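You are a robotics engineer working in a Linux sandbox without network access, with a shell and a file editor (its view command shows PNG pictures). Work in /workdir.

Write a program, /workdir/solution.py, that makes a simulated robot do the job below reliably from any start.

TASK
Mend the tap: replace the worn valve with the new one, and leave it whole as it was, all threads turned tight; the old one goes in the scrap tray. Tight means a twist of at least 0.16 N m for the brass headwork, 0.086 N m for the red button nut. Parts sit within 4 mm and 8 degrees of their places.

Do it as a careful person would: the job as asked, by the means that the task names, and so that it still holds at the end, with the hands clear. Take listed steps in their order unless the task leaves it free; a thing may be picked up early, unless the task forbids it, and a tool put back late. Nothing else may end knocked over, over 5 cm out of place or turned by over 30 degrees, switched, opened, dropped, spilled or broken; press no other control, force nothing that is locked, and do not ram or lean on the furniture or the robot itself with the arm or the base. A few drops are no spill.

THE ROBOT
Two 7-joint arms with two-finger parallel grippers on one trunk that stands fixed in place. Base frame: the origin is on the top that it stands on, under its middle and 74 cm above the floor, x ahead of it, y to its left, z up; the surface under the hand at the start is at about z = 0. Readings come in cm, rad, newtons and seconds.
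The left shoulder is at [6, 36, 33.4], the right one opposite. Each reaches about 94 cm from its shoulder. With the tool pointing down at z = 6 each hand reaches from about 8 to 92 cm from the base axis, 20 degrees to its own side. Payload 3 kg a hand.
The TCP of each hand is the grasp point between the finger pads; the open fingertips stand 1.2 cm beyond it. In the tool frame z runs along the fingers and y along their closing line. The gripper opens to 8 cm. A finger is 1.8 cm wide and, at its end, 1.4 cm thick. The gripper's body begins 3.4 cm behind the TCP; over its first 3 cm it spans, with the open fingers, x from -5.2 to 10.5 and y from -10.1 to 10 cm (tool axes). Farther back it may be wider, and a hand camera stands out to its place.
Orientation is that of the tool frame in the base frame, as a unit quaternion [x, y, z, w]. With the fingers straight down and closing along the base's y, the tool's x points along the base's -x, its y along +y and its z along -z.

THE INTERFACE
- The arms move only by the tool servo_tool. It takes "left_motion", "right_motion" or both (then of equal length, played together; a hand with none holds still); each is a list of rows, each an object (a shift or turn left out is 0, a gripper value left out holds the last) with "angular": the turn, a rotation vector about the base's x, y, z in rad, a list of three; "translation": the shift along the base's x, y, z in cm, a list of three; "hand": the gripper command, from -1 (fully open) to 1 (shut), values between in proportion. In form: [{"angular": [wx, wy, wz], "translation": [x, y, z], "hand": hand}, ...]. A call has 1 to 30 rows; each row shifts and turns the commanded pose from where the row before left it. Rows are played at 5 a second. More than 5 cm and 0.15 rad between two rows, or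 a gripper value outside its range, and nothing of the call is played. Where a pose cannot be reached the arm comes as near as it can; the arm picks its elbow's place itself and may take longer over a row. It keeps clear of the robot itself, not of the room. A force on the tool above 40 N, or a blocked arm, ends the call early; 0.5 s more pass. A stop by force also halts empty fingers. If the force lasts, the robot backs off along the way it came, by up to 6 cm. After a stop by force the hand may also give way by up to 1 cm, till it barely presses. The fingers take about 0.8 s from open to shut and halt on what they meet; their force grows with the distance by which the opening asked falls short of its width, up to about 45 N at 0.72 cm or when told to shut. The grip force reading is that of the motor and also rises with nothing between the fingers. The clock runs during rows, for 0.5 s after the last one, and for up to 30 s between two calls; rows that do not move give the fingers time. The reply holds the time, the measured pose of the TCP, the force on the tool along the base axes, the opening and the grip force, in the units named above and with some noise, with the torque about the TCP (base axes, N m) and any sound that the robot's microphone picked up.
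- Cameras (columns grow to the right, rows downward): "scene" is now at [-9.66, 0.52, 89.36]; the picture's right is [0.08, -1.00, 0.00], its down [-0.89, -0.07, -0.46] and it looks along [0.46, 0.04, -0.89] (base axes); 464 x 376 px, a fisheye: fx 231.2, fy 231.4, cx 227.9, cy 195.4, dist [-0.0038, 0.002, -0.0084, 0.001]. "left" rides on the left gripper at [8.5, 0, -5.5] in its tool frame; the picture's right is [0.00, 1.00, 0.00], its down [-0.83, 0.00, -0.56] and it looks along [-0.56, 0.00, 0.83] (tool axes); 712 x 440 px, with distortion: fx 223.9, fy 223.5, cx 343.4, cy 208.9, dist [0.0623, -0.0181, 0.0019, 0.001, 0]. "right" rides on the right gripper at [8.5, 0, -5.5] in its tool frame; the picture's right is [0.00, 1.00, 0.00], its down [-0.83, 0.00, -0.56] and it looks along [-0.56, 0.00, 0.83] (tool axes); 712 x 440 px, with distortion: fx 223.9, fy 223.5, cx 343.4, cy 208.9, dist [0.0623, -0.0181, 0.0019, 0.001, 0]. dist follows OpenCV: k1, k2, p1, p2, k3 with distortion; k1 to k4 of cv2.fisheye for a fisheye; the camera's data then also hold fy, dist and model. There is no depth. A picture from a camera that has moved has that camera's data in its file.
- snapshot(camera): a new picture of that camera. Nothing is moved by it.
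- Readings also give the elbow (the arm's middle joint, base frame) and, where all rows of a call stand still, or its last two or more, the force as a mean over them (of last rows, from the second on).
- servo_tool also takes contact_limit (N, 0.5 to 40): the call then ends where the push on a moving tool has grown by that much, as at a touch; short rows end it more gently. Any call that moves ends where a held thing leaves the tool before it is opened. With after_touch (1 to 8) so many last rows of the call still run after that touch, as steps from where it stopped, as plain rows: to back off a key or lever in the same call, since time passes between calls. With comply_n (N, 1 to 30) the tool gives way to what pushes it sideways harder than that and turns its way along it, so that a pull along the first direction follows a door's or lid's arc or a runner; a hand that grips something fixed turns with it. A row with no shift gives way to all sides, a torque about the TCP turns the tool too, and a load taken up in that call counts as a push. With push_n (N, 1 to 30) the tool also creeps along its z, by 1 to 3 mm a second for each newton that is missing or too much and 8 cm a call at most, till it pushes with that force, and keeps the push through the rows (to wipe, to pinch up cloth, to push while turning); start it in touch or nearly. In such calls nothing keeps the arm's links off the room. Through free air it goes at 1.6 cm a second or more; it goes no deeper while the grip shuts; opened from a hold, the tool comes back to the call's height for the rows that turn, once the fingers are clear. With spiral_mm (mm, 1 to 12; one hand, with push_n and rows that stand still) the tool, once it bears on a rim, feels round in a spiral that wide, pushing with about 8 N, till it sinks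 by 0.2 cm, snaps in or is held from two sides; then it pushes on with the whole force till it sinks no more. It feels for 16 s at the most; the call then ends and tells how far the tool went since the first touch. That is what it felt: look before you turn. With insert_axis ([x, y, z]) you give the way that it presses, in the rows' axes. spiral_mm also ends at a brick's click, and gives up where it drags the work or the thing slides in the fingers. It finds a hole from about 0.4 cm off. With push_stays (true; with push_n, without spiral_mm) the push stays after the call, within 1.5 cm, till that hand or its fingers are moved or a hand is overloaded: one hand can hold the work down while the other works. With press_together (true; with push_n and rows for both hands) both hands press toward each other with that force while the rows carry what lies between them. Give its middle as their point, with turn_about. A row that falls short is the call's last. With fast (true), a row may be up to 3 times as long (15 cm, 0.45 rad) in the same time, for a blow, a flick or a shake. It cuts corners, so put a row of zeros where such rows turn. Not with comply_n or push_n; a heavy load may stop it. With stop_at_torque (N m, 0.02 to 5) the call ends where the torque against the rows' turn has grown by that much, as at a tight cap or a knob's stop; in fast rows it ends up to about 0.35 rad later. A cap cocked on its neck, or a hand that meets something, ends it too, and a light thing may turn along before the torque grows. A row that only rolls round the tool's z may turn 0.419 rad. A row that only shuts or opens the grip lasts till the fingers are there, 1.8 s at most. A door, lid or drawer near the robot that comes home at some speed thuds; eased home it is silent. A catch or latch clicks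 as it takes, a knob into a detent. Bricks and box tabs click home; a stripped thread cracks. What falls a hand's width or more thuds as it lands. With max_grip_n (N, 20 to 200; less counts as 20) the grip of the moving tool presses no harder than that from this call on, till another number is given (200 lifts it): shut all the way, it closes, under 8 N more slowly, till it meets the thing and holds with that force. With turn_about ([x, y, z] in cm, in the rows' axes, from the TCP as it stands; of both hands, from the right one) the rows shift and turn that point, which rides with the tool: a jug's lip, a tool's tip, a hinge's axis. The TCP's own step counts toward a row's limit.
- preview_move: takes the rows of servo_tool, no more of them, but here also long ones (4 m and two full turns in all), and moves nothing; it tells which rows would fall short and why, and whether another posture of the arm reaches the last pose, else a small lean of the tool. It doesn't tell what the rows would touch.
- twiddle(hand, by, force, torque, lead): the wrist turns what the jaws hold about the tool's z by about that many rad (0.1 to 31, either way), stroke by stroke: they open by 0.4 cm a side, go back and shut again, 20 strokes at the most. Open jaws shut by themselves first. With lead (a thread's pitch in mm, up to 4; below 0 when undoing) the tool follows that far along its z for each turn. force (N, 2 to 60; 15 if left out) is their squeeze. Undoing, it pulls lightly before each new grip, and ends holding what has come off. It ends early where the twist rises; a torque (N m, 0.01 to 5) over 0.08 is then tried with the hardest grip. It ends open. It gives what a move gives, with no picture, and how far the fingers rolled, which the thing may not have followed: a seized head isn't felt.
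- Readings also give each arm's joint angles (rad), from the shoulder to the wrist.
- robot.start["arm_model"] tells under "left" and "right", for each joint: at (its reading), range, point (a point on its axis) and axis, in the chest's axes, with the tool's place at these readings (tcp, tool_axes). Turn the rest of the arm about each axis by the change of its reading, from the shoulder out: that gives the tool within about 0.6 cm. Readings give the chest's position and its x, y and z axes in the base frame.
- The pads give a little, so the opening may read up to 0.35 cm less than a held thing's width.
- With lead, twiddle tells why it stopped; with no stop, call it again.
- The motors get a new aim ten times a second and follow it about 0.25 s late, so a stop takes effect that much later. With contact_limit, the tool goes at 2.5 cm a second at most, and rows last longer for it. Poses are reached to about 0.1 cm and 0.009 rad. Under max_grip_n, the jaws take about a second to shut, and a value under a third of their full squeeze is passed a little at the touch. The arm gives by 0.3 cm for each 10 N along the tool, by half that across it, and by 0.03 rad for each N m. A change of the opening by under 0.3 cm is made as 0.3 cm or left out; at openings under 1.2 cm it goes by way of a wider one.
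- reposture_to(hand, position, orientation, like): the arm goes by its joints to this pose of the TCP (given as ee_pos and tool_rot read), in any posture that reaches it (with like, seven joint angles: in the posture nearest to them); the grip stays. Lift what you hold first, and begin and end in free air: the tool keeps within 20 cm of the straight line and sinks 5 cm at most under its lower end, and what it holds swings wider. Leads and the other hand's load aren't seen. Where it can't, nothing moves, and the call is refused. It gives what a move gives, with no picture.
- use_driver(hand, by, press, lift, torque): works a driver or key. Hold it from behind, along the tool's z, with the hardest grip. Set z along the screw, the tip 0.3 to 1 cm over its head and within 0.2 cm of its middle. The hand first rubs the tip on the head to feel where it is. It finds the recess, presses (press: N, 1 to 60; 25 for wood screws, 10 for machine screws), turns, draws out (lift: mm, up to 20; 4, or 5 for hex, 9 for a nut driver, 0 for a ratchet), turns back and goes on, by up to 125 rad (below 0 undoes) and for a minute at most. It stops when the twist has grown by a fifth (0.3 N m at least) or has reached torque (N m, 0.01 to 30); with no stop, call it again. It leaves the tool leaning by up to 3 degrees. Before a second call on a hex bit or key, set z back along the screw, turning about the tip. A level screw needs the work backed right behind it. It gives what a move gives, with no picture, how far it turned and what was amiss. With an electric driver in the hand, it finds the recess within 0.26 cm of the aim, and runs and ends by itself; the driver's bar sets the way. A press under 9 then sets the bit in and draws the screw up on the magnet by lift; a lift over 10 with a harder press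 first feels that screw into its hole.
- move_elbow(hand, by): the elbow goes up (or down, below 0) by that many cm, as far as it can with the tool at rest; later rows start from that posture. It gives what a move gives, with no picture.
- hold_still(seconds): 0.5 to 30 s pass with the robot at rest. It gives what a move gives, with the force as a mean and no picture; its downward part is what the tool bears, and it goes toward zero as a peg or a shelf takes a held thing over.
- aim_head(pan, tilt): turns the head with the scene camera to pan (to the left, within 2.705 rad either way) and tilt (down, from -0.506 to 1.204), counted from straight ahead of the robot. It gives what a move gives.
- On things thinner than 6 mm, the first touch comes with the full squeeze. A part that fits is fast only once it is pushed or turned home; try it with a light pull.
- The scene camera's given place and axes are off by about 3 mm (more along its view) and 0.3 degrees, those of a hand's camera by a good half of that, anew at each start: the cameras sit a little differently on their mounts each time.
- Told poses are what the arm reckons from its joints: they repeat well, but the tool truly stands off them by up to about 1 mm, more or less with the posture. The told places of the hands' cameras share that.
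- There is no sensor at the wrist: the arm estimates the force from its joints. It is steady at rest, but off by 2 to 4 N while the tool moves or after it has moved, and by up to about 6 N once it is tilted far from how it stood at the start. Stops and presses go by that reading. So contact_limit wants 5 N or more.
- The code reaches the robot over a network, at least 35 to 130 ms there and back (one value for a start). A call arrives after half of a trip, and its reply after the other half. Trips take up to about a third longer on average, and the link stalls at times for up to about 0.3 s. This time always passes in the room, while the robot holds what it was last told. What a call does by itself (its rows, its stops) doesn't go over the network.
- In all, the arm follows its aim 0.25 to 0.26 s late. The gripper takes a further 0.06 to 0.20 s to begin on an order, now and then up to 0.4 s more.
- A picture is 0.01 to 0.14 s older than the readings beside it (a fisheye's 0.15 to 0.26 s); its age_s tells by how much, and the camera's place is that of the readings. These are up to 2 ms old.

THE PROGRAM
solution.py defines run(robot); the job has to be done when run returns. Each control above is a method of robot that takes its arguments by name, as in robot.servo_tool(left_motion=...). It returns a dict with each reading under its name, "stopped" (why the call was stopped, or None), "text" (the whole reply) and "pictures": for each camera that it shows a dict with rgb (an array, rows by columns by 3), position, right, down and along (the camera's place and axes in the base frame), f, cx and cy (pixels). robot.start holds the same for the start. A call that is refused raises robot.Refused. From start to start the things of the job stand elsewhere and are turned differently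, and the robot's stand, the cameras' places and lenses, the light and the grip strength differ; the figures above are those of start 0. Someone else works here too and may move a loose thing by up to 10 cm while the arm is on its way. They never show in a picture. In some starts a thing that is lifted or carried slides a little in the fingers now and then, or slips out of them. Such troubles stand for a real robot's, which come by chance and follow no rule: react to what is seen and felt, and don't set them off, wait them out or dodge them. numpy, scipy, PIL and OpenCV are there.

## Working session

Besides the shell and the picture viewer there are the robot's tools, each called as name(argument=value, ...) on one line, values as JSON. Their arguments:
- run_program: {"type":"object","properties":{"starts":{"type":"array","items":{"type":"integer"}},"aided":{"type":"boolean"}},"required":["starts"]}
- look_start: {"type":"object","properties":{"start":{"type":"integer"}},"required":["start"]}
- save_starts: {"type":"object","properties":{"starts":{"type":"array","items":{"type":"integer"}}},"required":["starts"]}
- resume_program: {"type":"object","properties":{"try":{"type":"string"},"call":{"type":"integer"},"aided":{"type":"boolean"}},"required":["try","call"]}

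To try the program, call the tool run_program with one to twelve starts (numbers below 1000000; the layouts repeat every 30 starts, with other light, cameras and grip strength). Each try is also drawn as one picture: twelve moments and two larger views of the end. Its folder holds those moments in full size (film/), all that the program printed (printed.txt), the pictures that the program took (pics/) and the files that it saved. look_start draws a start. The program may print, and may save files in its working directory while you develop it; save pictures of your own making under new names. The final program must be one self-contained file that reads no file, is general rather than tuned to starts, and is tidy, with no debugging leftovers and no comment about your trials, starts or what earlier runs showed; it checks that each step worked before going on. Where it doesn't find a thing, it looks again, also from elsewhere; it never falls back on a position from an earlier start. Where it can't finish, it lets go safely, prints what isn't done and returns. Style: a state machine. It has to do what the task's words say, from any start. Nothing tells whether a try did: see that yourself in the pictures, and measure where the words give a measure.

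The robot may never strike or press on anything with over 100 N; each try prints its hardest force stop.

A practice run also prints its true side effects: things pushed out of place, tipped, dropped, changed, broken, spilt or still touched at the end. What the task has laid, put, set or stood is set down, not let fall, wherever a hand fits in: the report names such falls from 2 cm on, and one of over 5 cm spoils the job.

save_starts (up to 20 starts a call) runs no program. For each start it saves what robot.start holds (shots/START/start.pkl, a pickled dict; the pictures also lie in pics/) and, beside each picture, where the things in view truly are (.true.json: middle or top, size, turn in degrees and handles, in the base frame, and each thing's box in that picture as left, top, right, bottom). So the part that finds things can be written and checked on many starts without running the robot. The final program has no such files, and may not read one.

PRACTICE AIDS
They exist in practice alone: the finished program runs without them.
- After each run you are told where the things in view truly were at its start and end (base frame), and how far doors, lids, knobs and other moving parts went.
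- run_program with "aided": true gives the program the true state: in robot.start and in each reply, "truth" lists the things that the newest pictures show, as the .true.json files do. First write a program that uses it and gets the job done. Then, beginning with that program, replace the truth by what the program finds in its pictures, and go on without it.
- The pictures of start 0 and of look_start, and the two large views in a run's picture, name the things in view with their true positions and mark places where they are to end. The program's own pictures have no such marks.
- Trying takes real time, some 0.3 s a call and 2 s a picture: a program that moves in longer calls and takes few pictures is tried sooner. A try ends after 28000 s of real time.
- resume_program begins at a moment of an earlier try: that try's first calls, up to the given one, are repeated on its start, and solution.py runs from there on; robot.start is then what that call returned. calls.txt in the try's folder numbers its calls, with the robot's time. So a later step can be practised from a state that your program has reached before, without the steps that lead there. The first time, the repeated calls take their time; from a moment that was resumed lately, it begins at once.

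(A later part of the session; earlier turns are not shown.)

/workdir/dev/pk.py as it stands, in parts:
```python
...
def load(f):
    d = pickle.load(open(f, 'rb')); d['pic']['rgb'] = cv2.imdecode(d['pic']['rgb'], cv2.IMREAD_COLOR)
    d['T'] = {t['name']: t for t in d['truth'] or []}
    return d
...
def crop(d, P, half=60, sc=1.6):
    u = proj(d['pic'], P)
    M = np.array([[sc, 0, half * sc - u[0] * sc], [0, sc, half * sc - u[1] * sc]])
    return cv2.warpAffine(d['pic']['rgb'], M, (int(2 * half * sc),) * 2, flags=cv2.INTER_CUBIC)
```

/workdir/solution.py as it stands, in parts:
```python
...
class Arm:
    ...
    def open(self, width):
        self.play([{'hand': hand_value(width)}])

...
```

run_program(starts=[150,151,152,153,154,155,156,157,158,159])

```text
start 150: the program ran to its end; ended at 1073 s after 716 calls; force stops 1, the hardest at 40 N; side effects: none; picture: runs/055_start150/film.png
truly, at the start (base frame, cm): pillar tap middle [21.2, 8.4, 4.8], turned -124.0 degrees; bell cover middle [22.5, 7.6, 11.0], turned -124.0 degrees; cross handle middle [22.5, 7.6, 14.4], turned -124.0 degrees; scrap top [29.6, -24.2, 0.4], turned -96.0 degrees; orange t-shirt middle [59.3, 3.9, 3.6], its own corners (two of the hem, then the upper outer ends) [[51.4, 3.5, 0.5], [58.6, 4.3, 0.5], [64.2, -5.9, 0.5], [53.8, 11.6, 0.5]], the middle of its top edge [67.7, 1.6, 0.9], 21% lying open; white washing tub middle [59.0, 3.0, 4.5], turned -90.0 degrees; tap leaflet middle [49.3, 43.3, 13.3], turned -84.0 degrees
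truly, at the end (base frame, cm): pillar tap middle [21.2, 8.4, 4.8], turned -124.0 degrees; bell cover middle [22.5, 7.6, 11.0], turned -124.0 degrees; cross handle middle [22.5, 7.6, 14.4], turned 143.0 degrees; worn valve middle [31.4, -23.7, 2.1], turned -154.0 degrees; scrap top [29.6, -24.2, 0.4], turned -96.0 degrees; scrap tray middle [29.6, -24.2, 1.3], turned -96.0 degrees; tap leaflet middle [49.3, 43.3, 13.3], turned -84.0 degrees; orange t-shirt middle [59.3, 3.9, 3.6], its own corners (two of the hem, then the upper outer ends) [[51.4, 3.5, 0.5], [58.6, 4.3, 0.5], [64.2, -5.9, 0.5], [53.8, 11.6, 0.5]], the middle of its top edge [67.7, 1.6, 0.9], 21% lying open; white washing tub middle [59.0, 3.0, 4.5], turned -90.0 degrees
new valve: looking for it
brass headwork: its square would leave the handle askew
The tap is mended and the worn valve is in the scrap tray.

start 151: the program ran to its end; ended at 917 s after 659 calls; force stops 0; side effects: none; picture: runs/055_start151/film.png
truly, at the start (base frame, cm): pillar tap middle [20.0, 13.1, 4.8], turned -103.0 degrees; new valve middle [22.0, 37.0, 2.6], turned -90.0 degrees; bell cover middle [21.5, 12.8, 11.0], turned -103.0 degrees; black spindle collar middle [21.5, 12.8, 13.1], turned -103.0 degrees; cross handle middle [21.5, 12.8, 14.4], turned -103.0 degrees; scrap top [24.5, -15.2, 0.4], turned -86.0 degrees; orange t-shirt middle [54.3, 13.9, 3.6], its own corners (two of the hem, then the upper outer ends) [[46.4, 13.5, 0.5], [53.6, 14.3, 0.5], [59.2, 4.1, 0.5], [48.8, 21.6, 0.5]], the middle of its top edge [62.7, 11.6, 0.9], 21% lying open; white washing tub middle [54.0, 13.0, 4.5], turned -90.0 degrees; tap leaflet middle [42.0, 52.0, 13.3], turned -90.0 degrees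; scrap tray middle [24.5, -15.2, 1.3], turned -86.0 degrees
truly, at the end (base frame, cm): pillar tap middle [20.0, 13.1, 4.8], turned -103.0 degrees; new valve middle [21.6, 12.8, 9.8], turned -120.0 degrees; bell cover middle [21.5, 12.8, 11.0], turned -103.0 degrees; black spindle collar middle [21.6, 12.8, 13.1], turned -101.0 degrees; cross handle middle [21.5, 12.8, 14.4], turned 161.0 degrees; worn valve middle [25.7, -14.5, 2.1], turned -103.0 degrees; scrap top [24.5, -15.2, 0.4], turned -86.0 degrees; tap leaflet middle [42.0, 52.0, 13.3], turned -90.0 degrees; scrap tray middle [24.5, -15.2, 1.3], turned -86.0 degrees
The tap is mended and the worn valve is in the scrap tray.

start 152: the program ran to its end; ended at 855 s after 582 calls; force stops 0; side effects: none; picture: runs/055_start152/film.png
truly, at the start (base frame, cm): pillar tap middle [23.0, 9.9, 4.8], turned -115.0 degrees; new valve middle [27.0, 42.0, 2.6], turned -90.0 degrees; bell cover middle [24.3, 9.3, 11.0], turned -115.0 degrees; cross handle middle [24.3, 9.3, 14.4], turned -115.0 degrees; scrap top [31.6, -13.3, 0.4], turned -73.0 degrees; tap leaflet middle [49.2, 55.8, 13.3], turned -92.0 degrees; orange t-shirt middle [59.3, 18.9, 3.6], its own corners (two of the hem, then the upper outer ends) [[51.4, 18.5, 0.5], [58.6, 19.3, 0.5], [64.2, 9.1, 0.5], [53.8, 26.6, 0.5]], the middle of its top edge [67.7, 16.6, 0.9], 21% lying open; white washing tub middle [59.0, 18.0, 4.5], turned -90.0 degrees; spares board middle [27.0, 42.0, 0.5], turned -90.0 degrees
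truly, at the end (base frame, cm): pillar tap middle [23.0, 9.9, 4.8], turned -115.0 degrees; new valve middle [24.5, 9.3, 9.8], turned -89.0 degrees; bell cover middle [24.4, 9.4, 11.0], turned -115.0 degrees; black spindle collar middle [24.3, 9.4, 13.1], turned -145.0 degrees; cross handle middle [24.3, 9.3, 14.4], turned -115.0 degrees; red button nut middle [24.3, 9.3, 15.6], turned -32.0 degrees; worn valve middle [33.0, -12.2, 2.1], turned -145.0 degrees; scrap top [31.6, -13.3, 0.4], turned -73.0 degrees; scrap tray middle [31.6, -13.3, 1.3], turned -73.0 degrees; tap leaflet middle [49.2, 55.8, 13.3], turned -92.0 degrees
The tap is mended and the worn valve is in the scrap tray.

start 153: the program ran to its end; ended at 790 s after 523 calls; force stops 0; side effects: none; picture: runs/055_start153/film.png
truly, at the start (base frame, cm): pillar tap middle [25.1, 14.5, 4.8], turned -17.0 degrees; new valve middle [27.7, 30.8, 1.7], turned 120.0 degrees; bell cover middle [25.5, 15.9, 11.0], turned -17.0 degrees; cross handle middle [25.5, 15.9, 14.4], turned -17.0 degrees; scrap top [34.6, -17.1, 0.4], turned -98.0 degrees; tap leaflet middle [53.5, 50.9, 13.3], turned -90.0 degrees; orange t-shirt middle [64.3, 13.9, 3.6], its own corners (two of the hem, then the upper outer ends) [[56.4, 13.5, 0.5], [63.6, 14.3, 0.5], [69.2, 4.1, 0.5], [58.8, 21.6, 0.5]], the middle of its top edge [72.7, 11.6, 0.9], 21% lying open; white washing tub middle [64.0, 13.0, 4.5], turned -90.0 degrees; spares board middle [32.0, 37.0, 0.5], turned -90.0 degrees
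truly, at the end (base frame, cm): pillar tap middle [25.1, 14.5, 4.8], turned -17.0 degrees; new valve middle [25.6, 15.9, 9.8], turned 120.0 degrees; bell cover middle [25.5, 15.9, 11.0], turned -5.0 degrees; black spindle collar middle [25.5, 15.9, 13.1], turned -47.0 degrees; cross handle middle [25.5, 15.9, 14.4], turned -17.0 degrees; red button nut middle [25.5, 15.9, 15.6], turned 58.0 degrees; worn valve middle [36.3, -16.4, 2.1], turned -17.0 degrees; scrap top [34.6, -17.1, 0.4], turned -98.0 degrees; scrap tray middle [34.6, -17.1, 1.3], turned -98.0 degrees; tap leaflet middle [53.5, 50.9, 13.3], turned -90.0 degrees
The tap is mended and the worn valve is in the scrap tray.

start 154: the program ran to its end; ended at 814 s after 533 calls; force stops 0; side effects: none; picture: runs/055_start154/film.png
truly, at the start (base frame, cm): pillar tap middle [29.4, 15.2, 4.8], turned -113.0 degrees; new valve middle [22.7, 35.0, 2.6], turned -89.0 degrees; bell cover middle [30.8, 14.6, 11.0], turned -113.0 degrees; black spindle collar middle [30.8, 14.6, 13.1], turned -113.0 degrees; cross handle middle [30.8, 14.6, 14.4], turned -113.0 degrees; red button nut middle [30.8, 14.6, 15.6], turned -113.0 degrees; scrap top [23.7, -16.5, 0.4], turned -78.0 degrees; tap leaflet middle [43.1, 52.2, 13.3], turned -87.0 degrees; orange t-shirt middle [54.3, 13.9, 3.6], its own corners (two of the hem, then the upper outer ends) [[46.4, 13.5, 0.5], [53.6, 14.3, 0.5], [59.2, 4.1, 0.5], [48.8, 21.6, 0.5]], the middle of its top edge [62.7, 11.6, 0.9], 21% lying open; white washing tub middle [54.0, 13.0, 4.5], turned -90.0 degrees; spares board middle [22.7, 35.0, 0.5], turned -89.0 degrees
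truly, at the end (base frame, cm): pillar tap middle [29.4, 15.2, 4.8], turned -114.0 degrees; new valve middle [30.8, 14.6, 9.8], turned -89.0 degrees; bell cover middle [30.8, 14.6, 11.0], turned -114.0 degrees; black spindle collar middle [30.8, 14.7, 13.1], turned -142.0 degrees; cross handle middle [30.7, 14.6, 14.4], turned -111.0 degrees; red button nut middle [30.8, 14.6, 15.6], turned -33.0 degrees; worn valve middle [24.7, -15.1, 2.1], turned 127.0 degrees; scrap top [23.7, -16.5, 0.4], turned -78.0 degrees; tap leaflet middle [43.1, 52.2, 13.3], turned -87.0 degrees; scrap tray middle [23.7, -16.5, 1.3], turned -78.0 degrees
The tap is mended and the worn valve is in the scrap tray.

start 155: the program ran to its end; ended at 880 s after 755 calls; force stops 0; side effects: none; picture: runs/055_start155/film.png
truly, at the start (base frame, cm): pillar tap middle [22.3, 16.0, 4.8], turned -70.0 degrees; new valve middle [22.0, 37.0, 2.6], turned -90.0 degrees; bell cover middle [23.7, 16.6, 11.0], turned -70.0 degrees; black spindle collar middle [23.7, 16.6, 13.1], turned -70.0 degrees; cross handle middle [23.7, 16.6, 14.4], turned -70.0 degrees; scrap top [26.4, -18.3, 0.4], turned -87.0 degrees; tap leaflet middle [43.4, 51.0, 13.3], turned -89.0 degrees; orange t-shirt middle [54.3, 13.9, 3.6], its own corners (two of the hem, then the upper outer ends) [[46.4, 13.5, 0.5], [53.6, 14.3, 0.5], [59.2, 4.1, 0.5], [48.8, 21.6, 0.5]], the middle of its top edge [62.7, 11.6, 0.9], 21% lying open; white washing tub middle [54.0, 13.0, 4.5], turned -90.0 degrees; spares board middle [22.0, 37.0, 0.5], turned -90.0 degrees
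truly, at the end (base frame, cm): pillar tap middle [22.3, 16.0, 4.8], turned -70.0 degrees; new valve middle [23.8, 16.5, 9.8], turned -121.0 degrees; bell cover middle [23.7, 16.5, 11.0], turned -77.0 degrees; black spindle collar middle [23.8, 16.5, 13.1], turned -62.0 degrees; cross handle middle [23.8, 16.5, 14.4], turned -71.0 degrees; worn valve middle [28.6, -16.5, 2.1], turned 110.0 degrees; scrap top [26.4, -18.3, 0.4], turned -87.0 degrees; scrap tray middle [26.4, -18.3, 1.3], turned -87.0 degrees; tap leaflet middle [43.4, 51.0, 13.3], turned -89.0 degrees
The tap is mended and the worn valve is in the scrap tray.

start 156: the program ran to its end; ended at 874 s after 593 calls; force stops 0; side effects: none; picture: runs/055_start156/film.png
truly, at the start (base frame, cm): pillar tap middle [17.2, 16.4, 4.8], turned -108.0 degrees; bell cover middle [18.7, 15.9, 11.0], turned -108.0 degrees; cross handle middle [18.7, 15.9, 14.4], turned -108.0 degrees; scrap top [27.0, -19.7, 0.4], turned -60.0 degrees; orange t-shirt middle [54.3, 8.9, 3.6], its own corners (two of the hem, then the upper outer ends) [[46.4, 8.5, 0.5], [53.6, 9.3, 0.5], [59.2, -0.9, 0.5], [48.8, 16.6, 0.5]], the middle of its top edge [62.7, 6.6, 0.9], 21% lying open; white washing tub middle [54.0, 8.0, 4.5], turned -90.0 degrees; tap leaflet middle [43.8, 48.4, 13.3], turned -86.0 degrees
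truly, at the end (base frame, cm): pillar tap middle [17.2, 16.4, 4.8], turned -108.0 degrees; bell cover middle [18.7, 16.0, 11.0], turned 133.0 degrees; cross handle middle [18.7, 15.9, 14.4], turned 161.0 degrees; worn valve middle [28.5, -19.1, 2.1], turned -108.0 degrees; scrap top [27.0, -19.7, 0.4], turned -60.0 degrees; scrap tray middle [27.0, -19.7, 1.3], turned -60.0 degrees; tap leaflet middle [43.8, 48.4, 13.3], turned -86.0 degrees
The tap is mended and the worn valve is in the scrap tray.

start 157: the program ran to its end; ended at 889 s after 662 calls; force stops 1, the hardest at 40 N; side effects: none; picture: runs/055_start157/film.png
truly, at the start (base frame, cm): pillar tap middle [21.9, 17.0, 4.8], turned -138.0 degrees; new valve middle [22.4, 36.5, 2.6], turned -86.0 degrees; bell cover middle [22.9, 15.9, 11.0], turned -138.0 degrees; cross handle middle [22.9, 15.9, 14.4], turned -138.0 degrees; scrap top [24.3, -15.3, 0.4], turned -73.0 degrees; tap leaflet middle [42.1, 54.0, 13.3], turned -90.0 degrees; spares board middle [22.4, 36.5, 0.5], turned -86.0 degrees; orange t-shirt middle [54.3, 13.9, 3.6], its own corners (two of the hem, then the upper outer ends) [[46.4, 13.5, 0.5], [53.6, 14.3, 0.5], [59.2, 4.1, 0.5], [48.8, 21.6, 0.5]], the middle of its top edge [62.7, 11.6, 0.9], 21% lying open; white washing tub middle [54.0, 13.0, 4.5], turned -90.0 degrees
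truly, at the end (base frame, cm): pillar tap middle [21.9, 17.0, 4.8], turned -138.0 degrees; new valve middle [22.9, 15.9, 9.8], turned 153.0 degrees; bell cover middle [22.9, 16.0, 11.0], turned -138.0 degrees; black spindle collar middle [22.9, 16.0, 13.1], turned -138.0 degrees; cross handle middle [22.9, 15.9, 14.4], turned -140.0 degrees; worn valve middle [26.1, -13.2, 2.1], turned 102.0 degrees; scrap top [24.3, -15.3, 0.4], turned -73.0 degrees; tap leaflet middle [42.1, 54.0, 13.3], turned -90.0 degrees; scrap tray middle [24.3, -15.3, 1.3], turned -73.0 degrees
The tap is mended and the worn valve is in the scrap tray.

start 158: the program ran to its end; ended at 872 s after 597 calls; force stops 0; side effects: none; picture: runs/055_start158/film.png
truly, at the start (base frame, cm): pillar tap middle [26.3, 15.8, 4.8], turned -54.0 degrees; new valve middle [27.0, 42.0, 2.6], turned -90.0 degrees; bell cover middle [27.5, 16.6, 11.0], turned -54.0 degrees; black spindle collar middle [27.5, 16.6, 13.1], turned -54.0 degrees; cross handle middle [27.5, 16.6, 14.4], turned -54.0 degrees; red button nut middle [27.5, 16.6, 15.6], turned -54.0 degrees; scrap top [28.1, -14.1, 0.4], turned -78.0 degrees; tap leaflet middle [49.4, 58.7, 13.3], turned -89.0 degrees; orange t-shirt middle [59.3, 18.9, 3.6], its own corners (two of the hem, then the upper outer ends) [[51.4, 18.5, 0.5], [58.6, 19.3, 0.5], [64.2, 9.1, 0.5], [53.8, 26.6, 0.5]], the middle of its top edge [67.7, 16.6, 0.9], 21% lying open; white washing tub middle [59.0, 18.0, 4.5], turned -90.0 degrees
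truly, at the end (base frame, cm): pillar tap middle [26.3, 15.8, 4.8], turned -54.0 degrees; new valve middle [27.5, 16.6, 9.8], turned -60.0 degrees; bell cover middle [27.5, 16.7, 11.0], turned -59.0 degrees; black spindle collar middle [27.5, 16.7, 13.1], turned -83.0 degrees; cross handle middle [27.5, 16.7, 14.4], turned -55.0 degrees; red button nut middle [27.5, 16.6, 15.6], turned 77.0 degrees; worn valve middle [29.3, -13.1, 2.1], turned -54.0 degrees; scrap top [28.1, -14.1, 0.4], turned -78.0 degrees; scrap tray middle [28.1, -14.1, 1.3], turned -78.0 degrees; tap leaflet middle [49.4, 58.7, 13.3], turned -89.0 degrees
The tap is mended and the worn valve is in the scrap tray.

start 159: the program ran to its end; ended at 1050 s after 756 calls; force stops 0; side effects: none; picture: runs/055_start159/film.png
truly, at the start (base frame, cm): pillar tap middle [20.2, 15.2, 4.8], turned -172.0 degrees; new valve middle [22.0, 37.0, 2.6], turned -90.0 degrees; bell cover middle [20.4, 13.7, 11.0], turned -172.0 degrees; cross handle middle [20.4, 13.7, 14.4], turned -172.0 degrees; scrap top [27.5, -17.7, 0.4], turned -79.0 degrees; orange t-shirt middle [54.3, 13.9, 3.6], its own corners (two of the hem, then the upper outer ends) [[46.4, 13.5, 0.5], [53.6, 14.3, 0.5], [59.2, 4.1, 0.5], [48.8, 21.6, 0.5]], the middle of its top edge [62.7, 11.6, 0.9], 21% lying open; white washing tub middle [54.0, 13.0, 4.5], turned -90.0 degrees; tap leaflet middle [44.2, 51.3, 13.3], turned -92.0 degrees
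truly, at the end (base frame, cm): pillar tap middle [20.2, 15.2, 4.8], turned -172.0 degrees; new valve middle [20.5, 13.6, 9.8], turned -129.0 degrees; bell cover middle [20.4, 13.7, 11.0], turned -169.0 degrees; cross handle middle [20.4, 13.7, 14.4], turned 97.0 degrees; worn valve middle [28.9, -17.2, 2.1], turned -172.0 degrees; scrap top [27.5, -17.7, 0.4], turned -79.0 degrees; scrap tray middle [27.5, -17.7, 1.3], turned -79.0 degrees; tap leaflet middle [44.2, 51.3, 13.3], turned -92.0 degrees
brass headwork: it has slipped out of the fingers
new valve: it is not between the fingers
new valve: looking for it
The tap is mended and the worn valve is in the scrap tray.
```

```bash
cd /workdir && cmp solution.py dev/clean_055.py && ls runs/055_start150 runs/055_start150/film; ls runs/055_start150/pics | tail -6; python3 -c "
from PIL import Image; import glob
for f in sorted(glob.glob('runs/055_start150/film/*')): print(f, Image.open(f).size if f.endswith('png') else '')" | tail -5
```

```text
runs/055_start150:
calls.txt
film
film.png
pics
printed.txt
solution.py

runs/055_start150/film:
00_0s.png
01_43s.png
02_79s.png
03_135s.png
04_189s.png
05_264s.png
06_369s.png
07_512s.png
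08_667s.png
09_825s.png
10_965s.png
11_1073s.png
664_right.json
664_right.png
691_right.json
691_right.png
773_right.json
773_right.png
runs/055_start150/film/07_512s.png (640, 400)
runs/055_start150/film/08_667s.png (640, 400)
runs/055_start150/film/09_825s.png (640, 400)
runs/055_start150/film/10_965s.png (640, 400)
runs/055_start150/film/11_1073s.png (640, 400)
```

View /workdir/runs/055_start150/film.png

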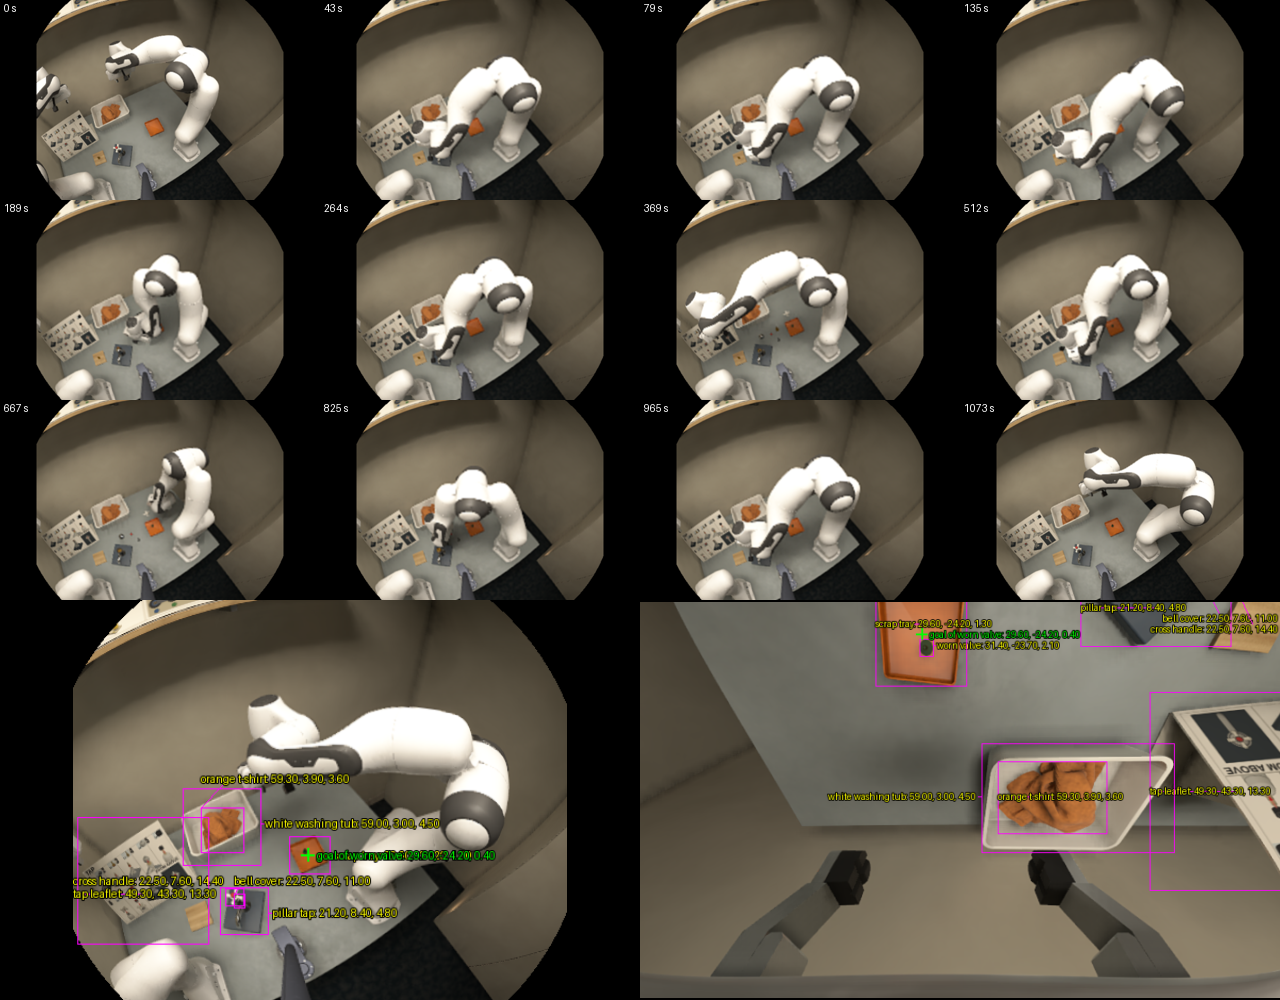

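```bash
cd /workdir && cat > /tmp/ends.py <<'EOF'
import sys, glob, numpy as np, cv2
from PIL import Image, ImageDraw
runs = sys.argv[1:]
W, H = 320, 240
sheet = Image.new('RGB', (W * 4, H * ((len(runs) + 1) // 2)))
for i, r in enumerate(runs):
    fs = sorted(glob.glob(f'/workdir/runs/{r}/film/*.png'))
    a = np.array(Image.open(fs[0]).convert('RGB')).astype(int)
    for j, f in enumerate((fs[0], fs[-1])):
        im = Image.open(f).convert('RGB').crop((160, 215, 370, 372)).resize((W, H), Image.LANCZOS)
        ImageDraw.Draw(im).text((3, 3), r[-3:] + (' start', ' end')[j], fill='yellow')
        sheet.paste(im, (W * (2 * (i % 2) + j), H * (i // 2)))
sheet.save('/tmp/ends.png')
EOF
python3 /tmp/ends.py 055_start{150..159}
```

```text
(no output)
```

View /tmp/ends.png

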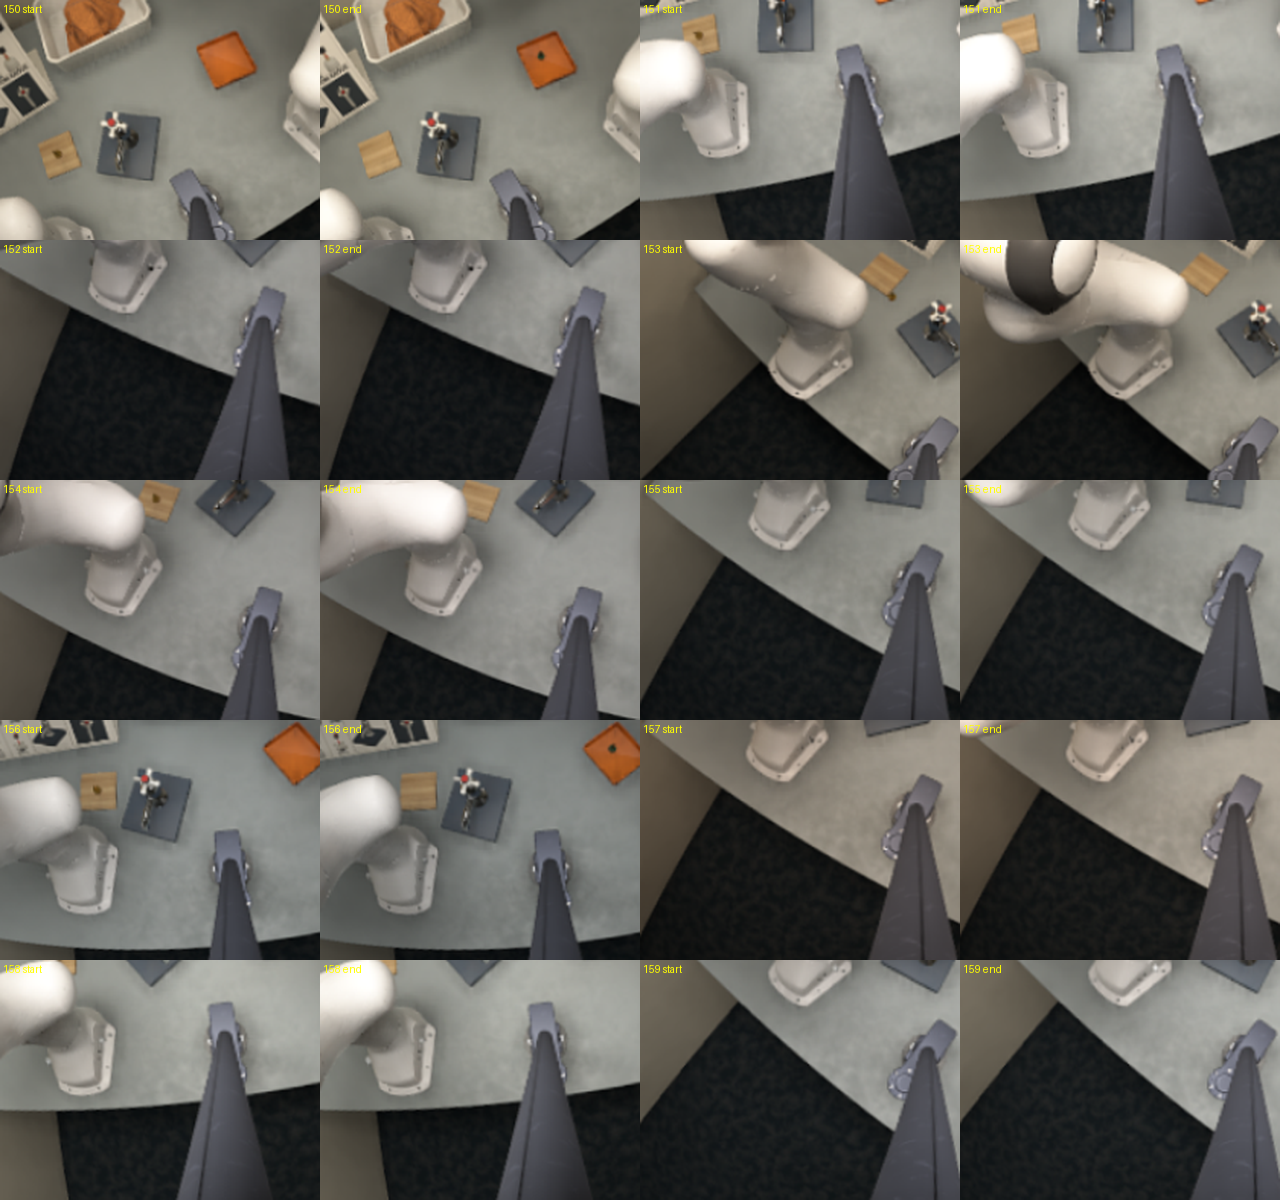

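```bash
cd /workdir && cat runs/055_start152/pics/000_scene.json | head -c 600; echo; cat > /tmp/ends.py <<'EOF'
import sys, glob, json, numpy as np
from PIL import Image, ImageDraw
runs = sys.argv[1:]
W, H = 320, 240
sheet = Image.new('RGB', (W * 4, H * ((len(runs) + 1) // 2)))
for i, r in enumerate(runs):
    fs = sorted(glob.glob(f'/workdir/runs/{r}/film/*.png'))
    c = json.load(open(f'/workdir/runs/{r}/pics/000_scene.json'))
    d = np.array([29, 8, 4.]) - c['position']
    x, y, z = (d @ np.array(c[k]) for k in ('right', 'down', 'along'))
    rr = np.hypot(x, y); th = np.arctan2(rr, z)
    s = 400 / 376
    u, v = (c['cx'] + c['f'] * th * x / rr) * s + (640 - 464 * s) / 2, (c['cy'] + c['f'] * th * y / rr) * s
    for j, f in enumerate((fs[0], fs[-1])):
        im = Image.open(f).convert('RGB').crop((int(u) - 100, int(v) - 75, int(u) + 100, int(v) + 75)).resize((W, H), Image.LANCZOS)
        ImageDraw.Draw(im).text((3, 3), r[-3:] + (' start', ' end')[j], fill='yellow')
        sheet.paste(im, (W * (2 * (i % 2) + j), H * (i // 2)))
sheet.save('/tmp/ends.png')
EOF
python3 /tmp/ends.py 055_start{150..159}
```

```text
{"position": [-10.75, 1.92, 88.71], "right": [0.3449, -0.9386, 0.0], "down": [-0.8749, -0.3215, -0.3624], "along": [0.3401, 0.125, -0.932], "f": 231.2, "cx": 227.9, "cy": 195.4, "fy": 231.4, "dist": [-0.0038, 0.002, -0.0084, 0.001], "model": "fisheye", "age_s": 0.233}
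```

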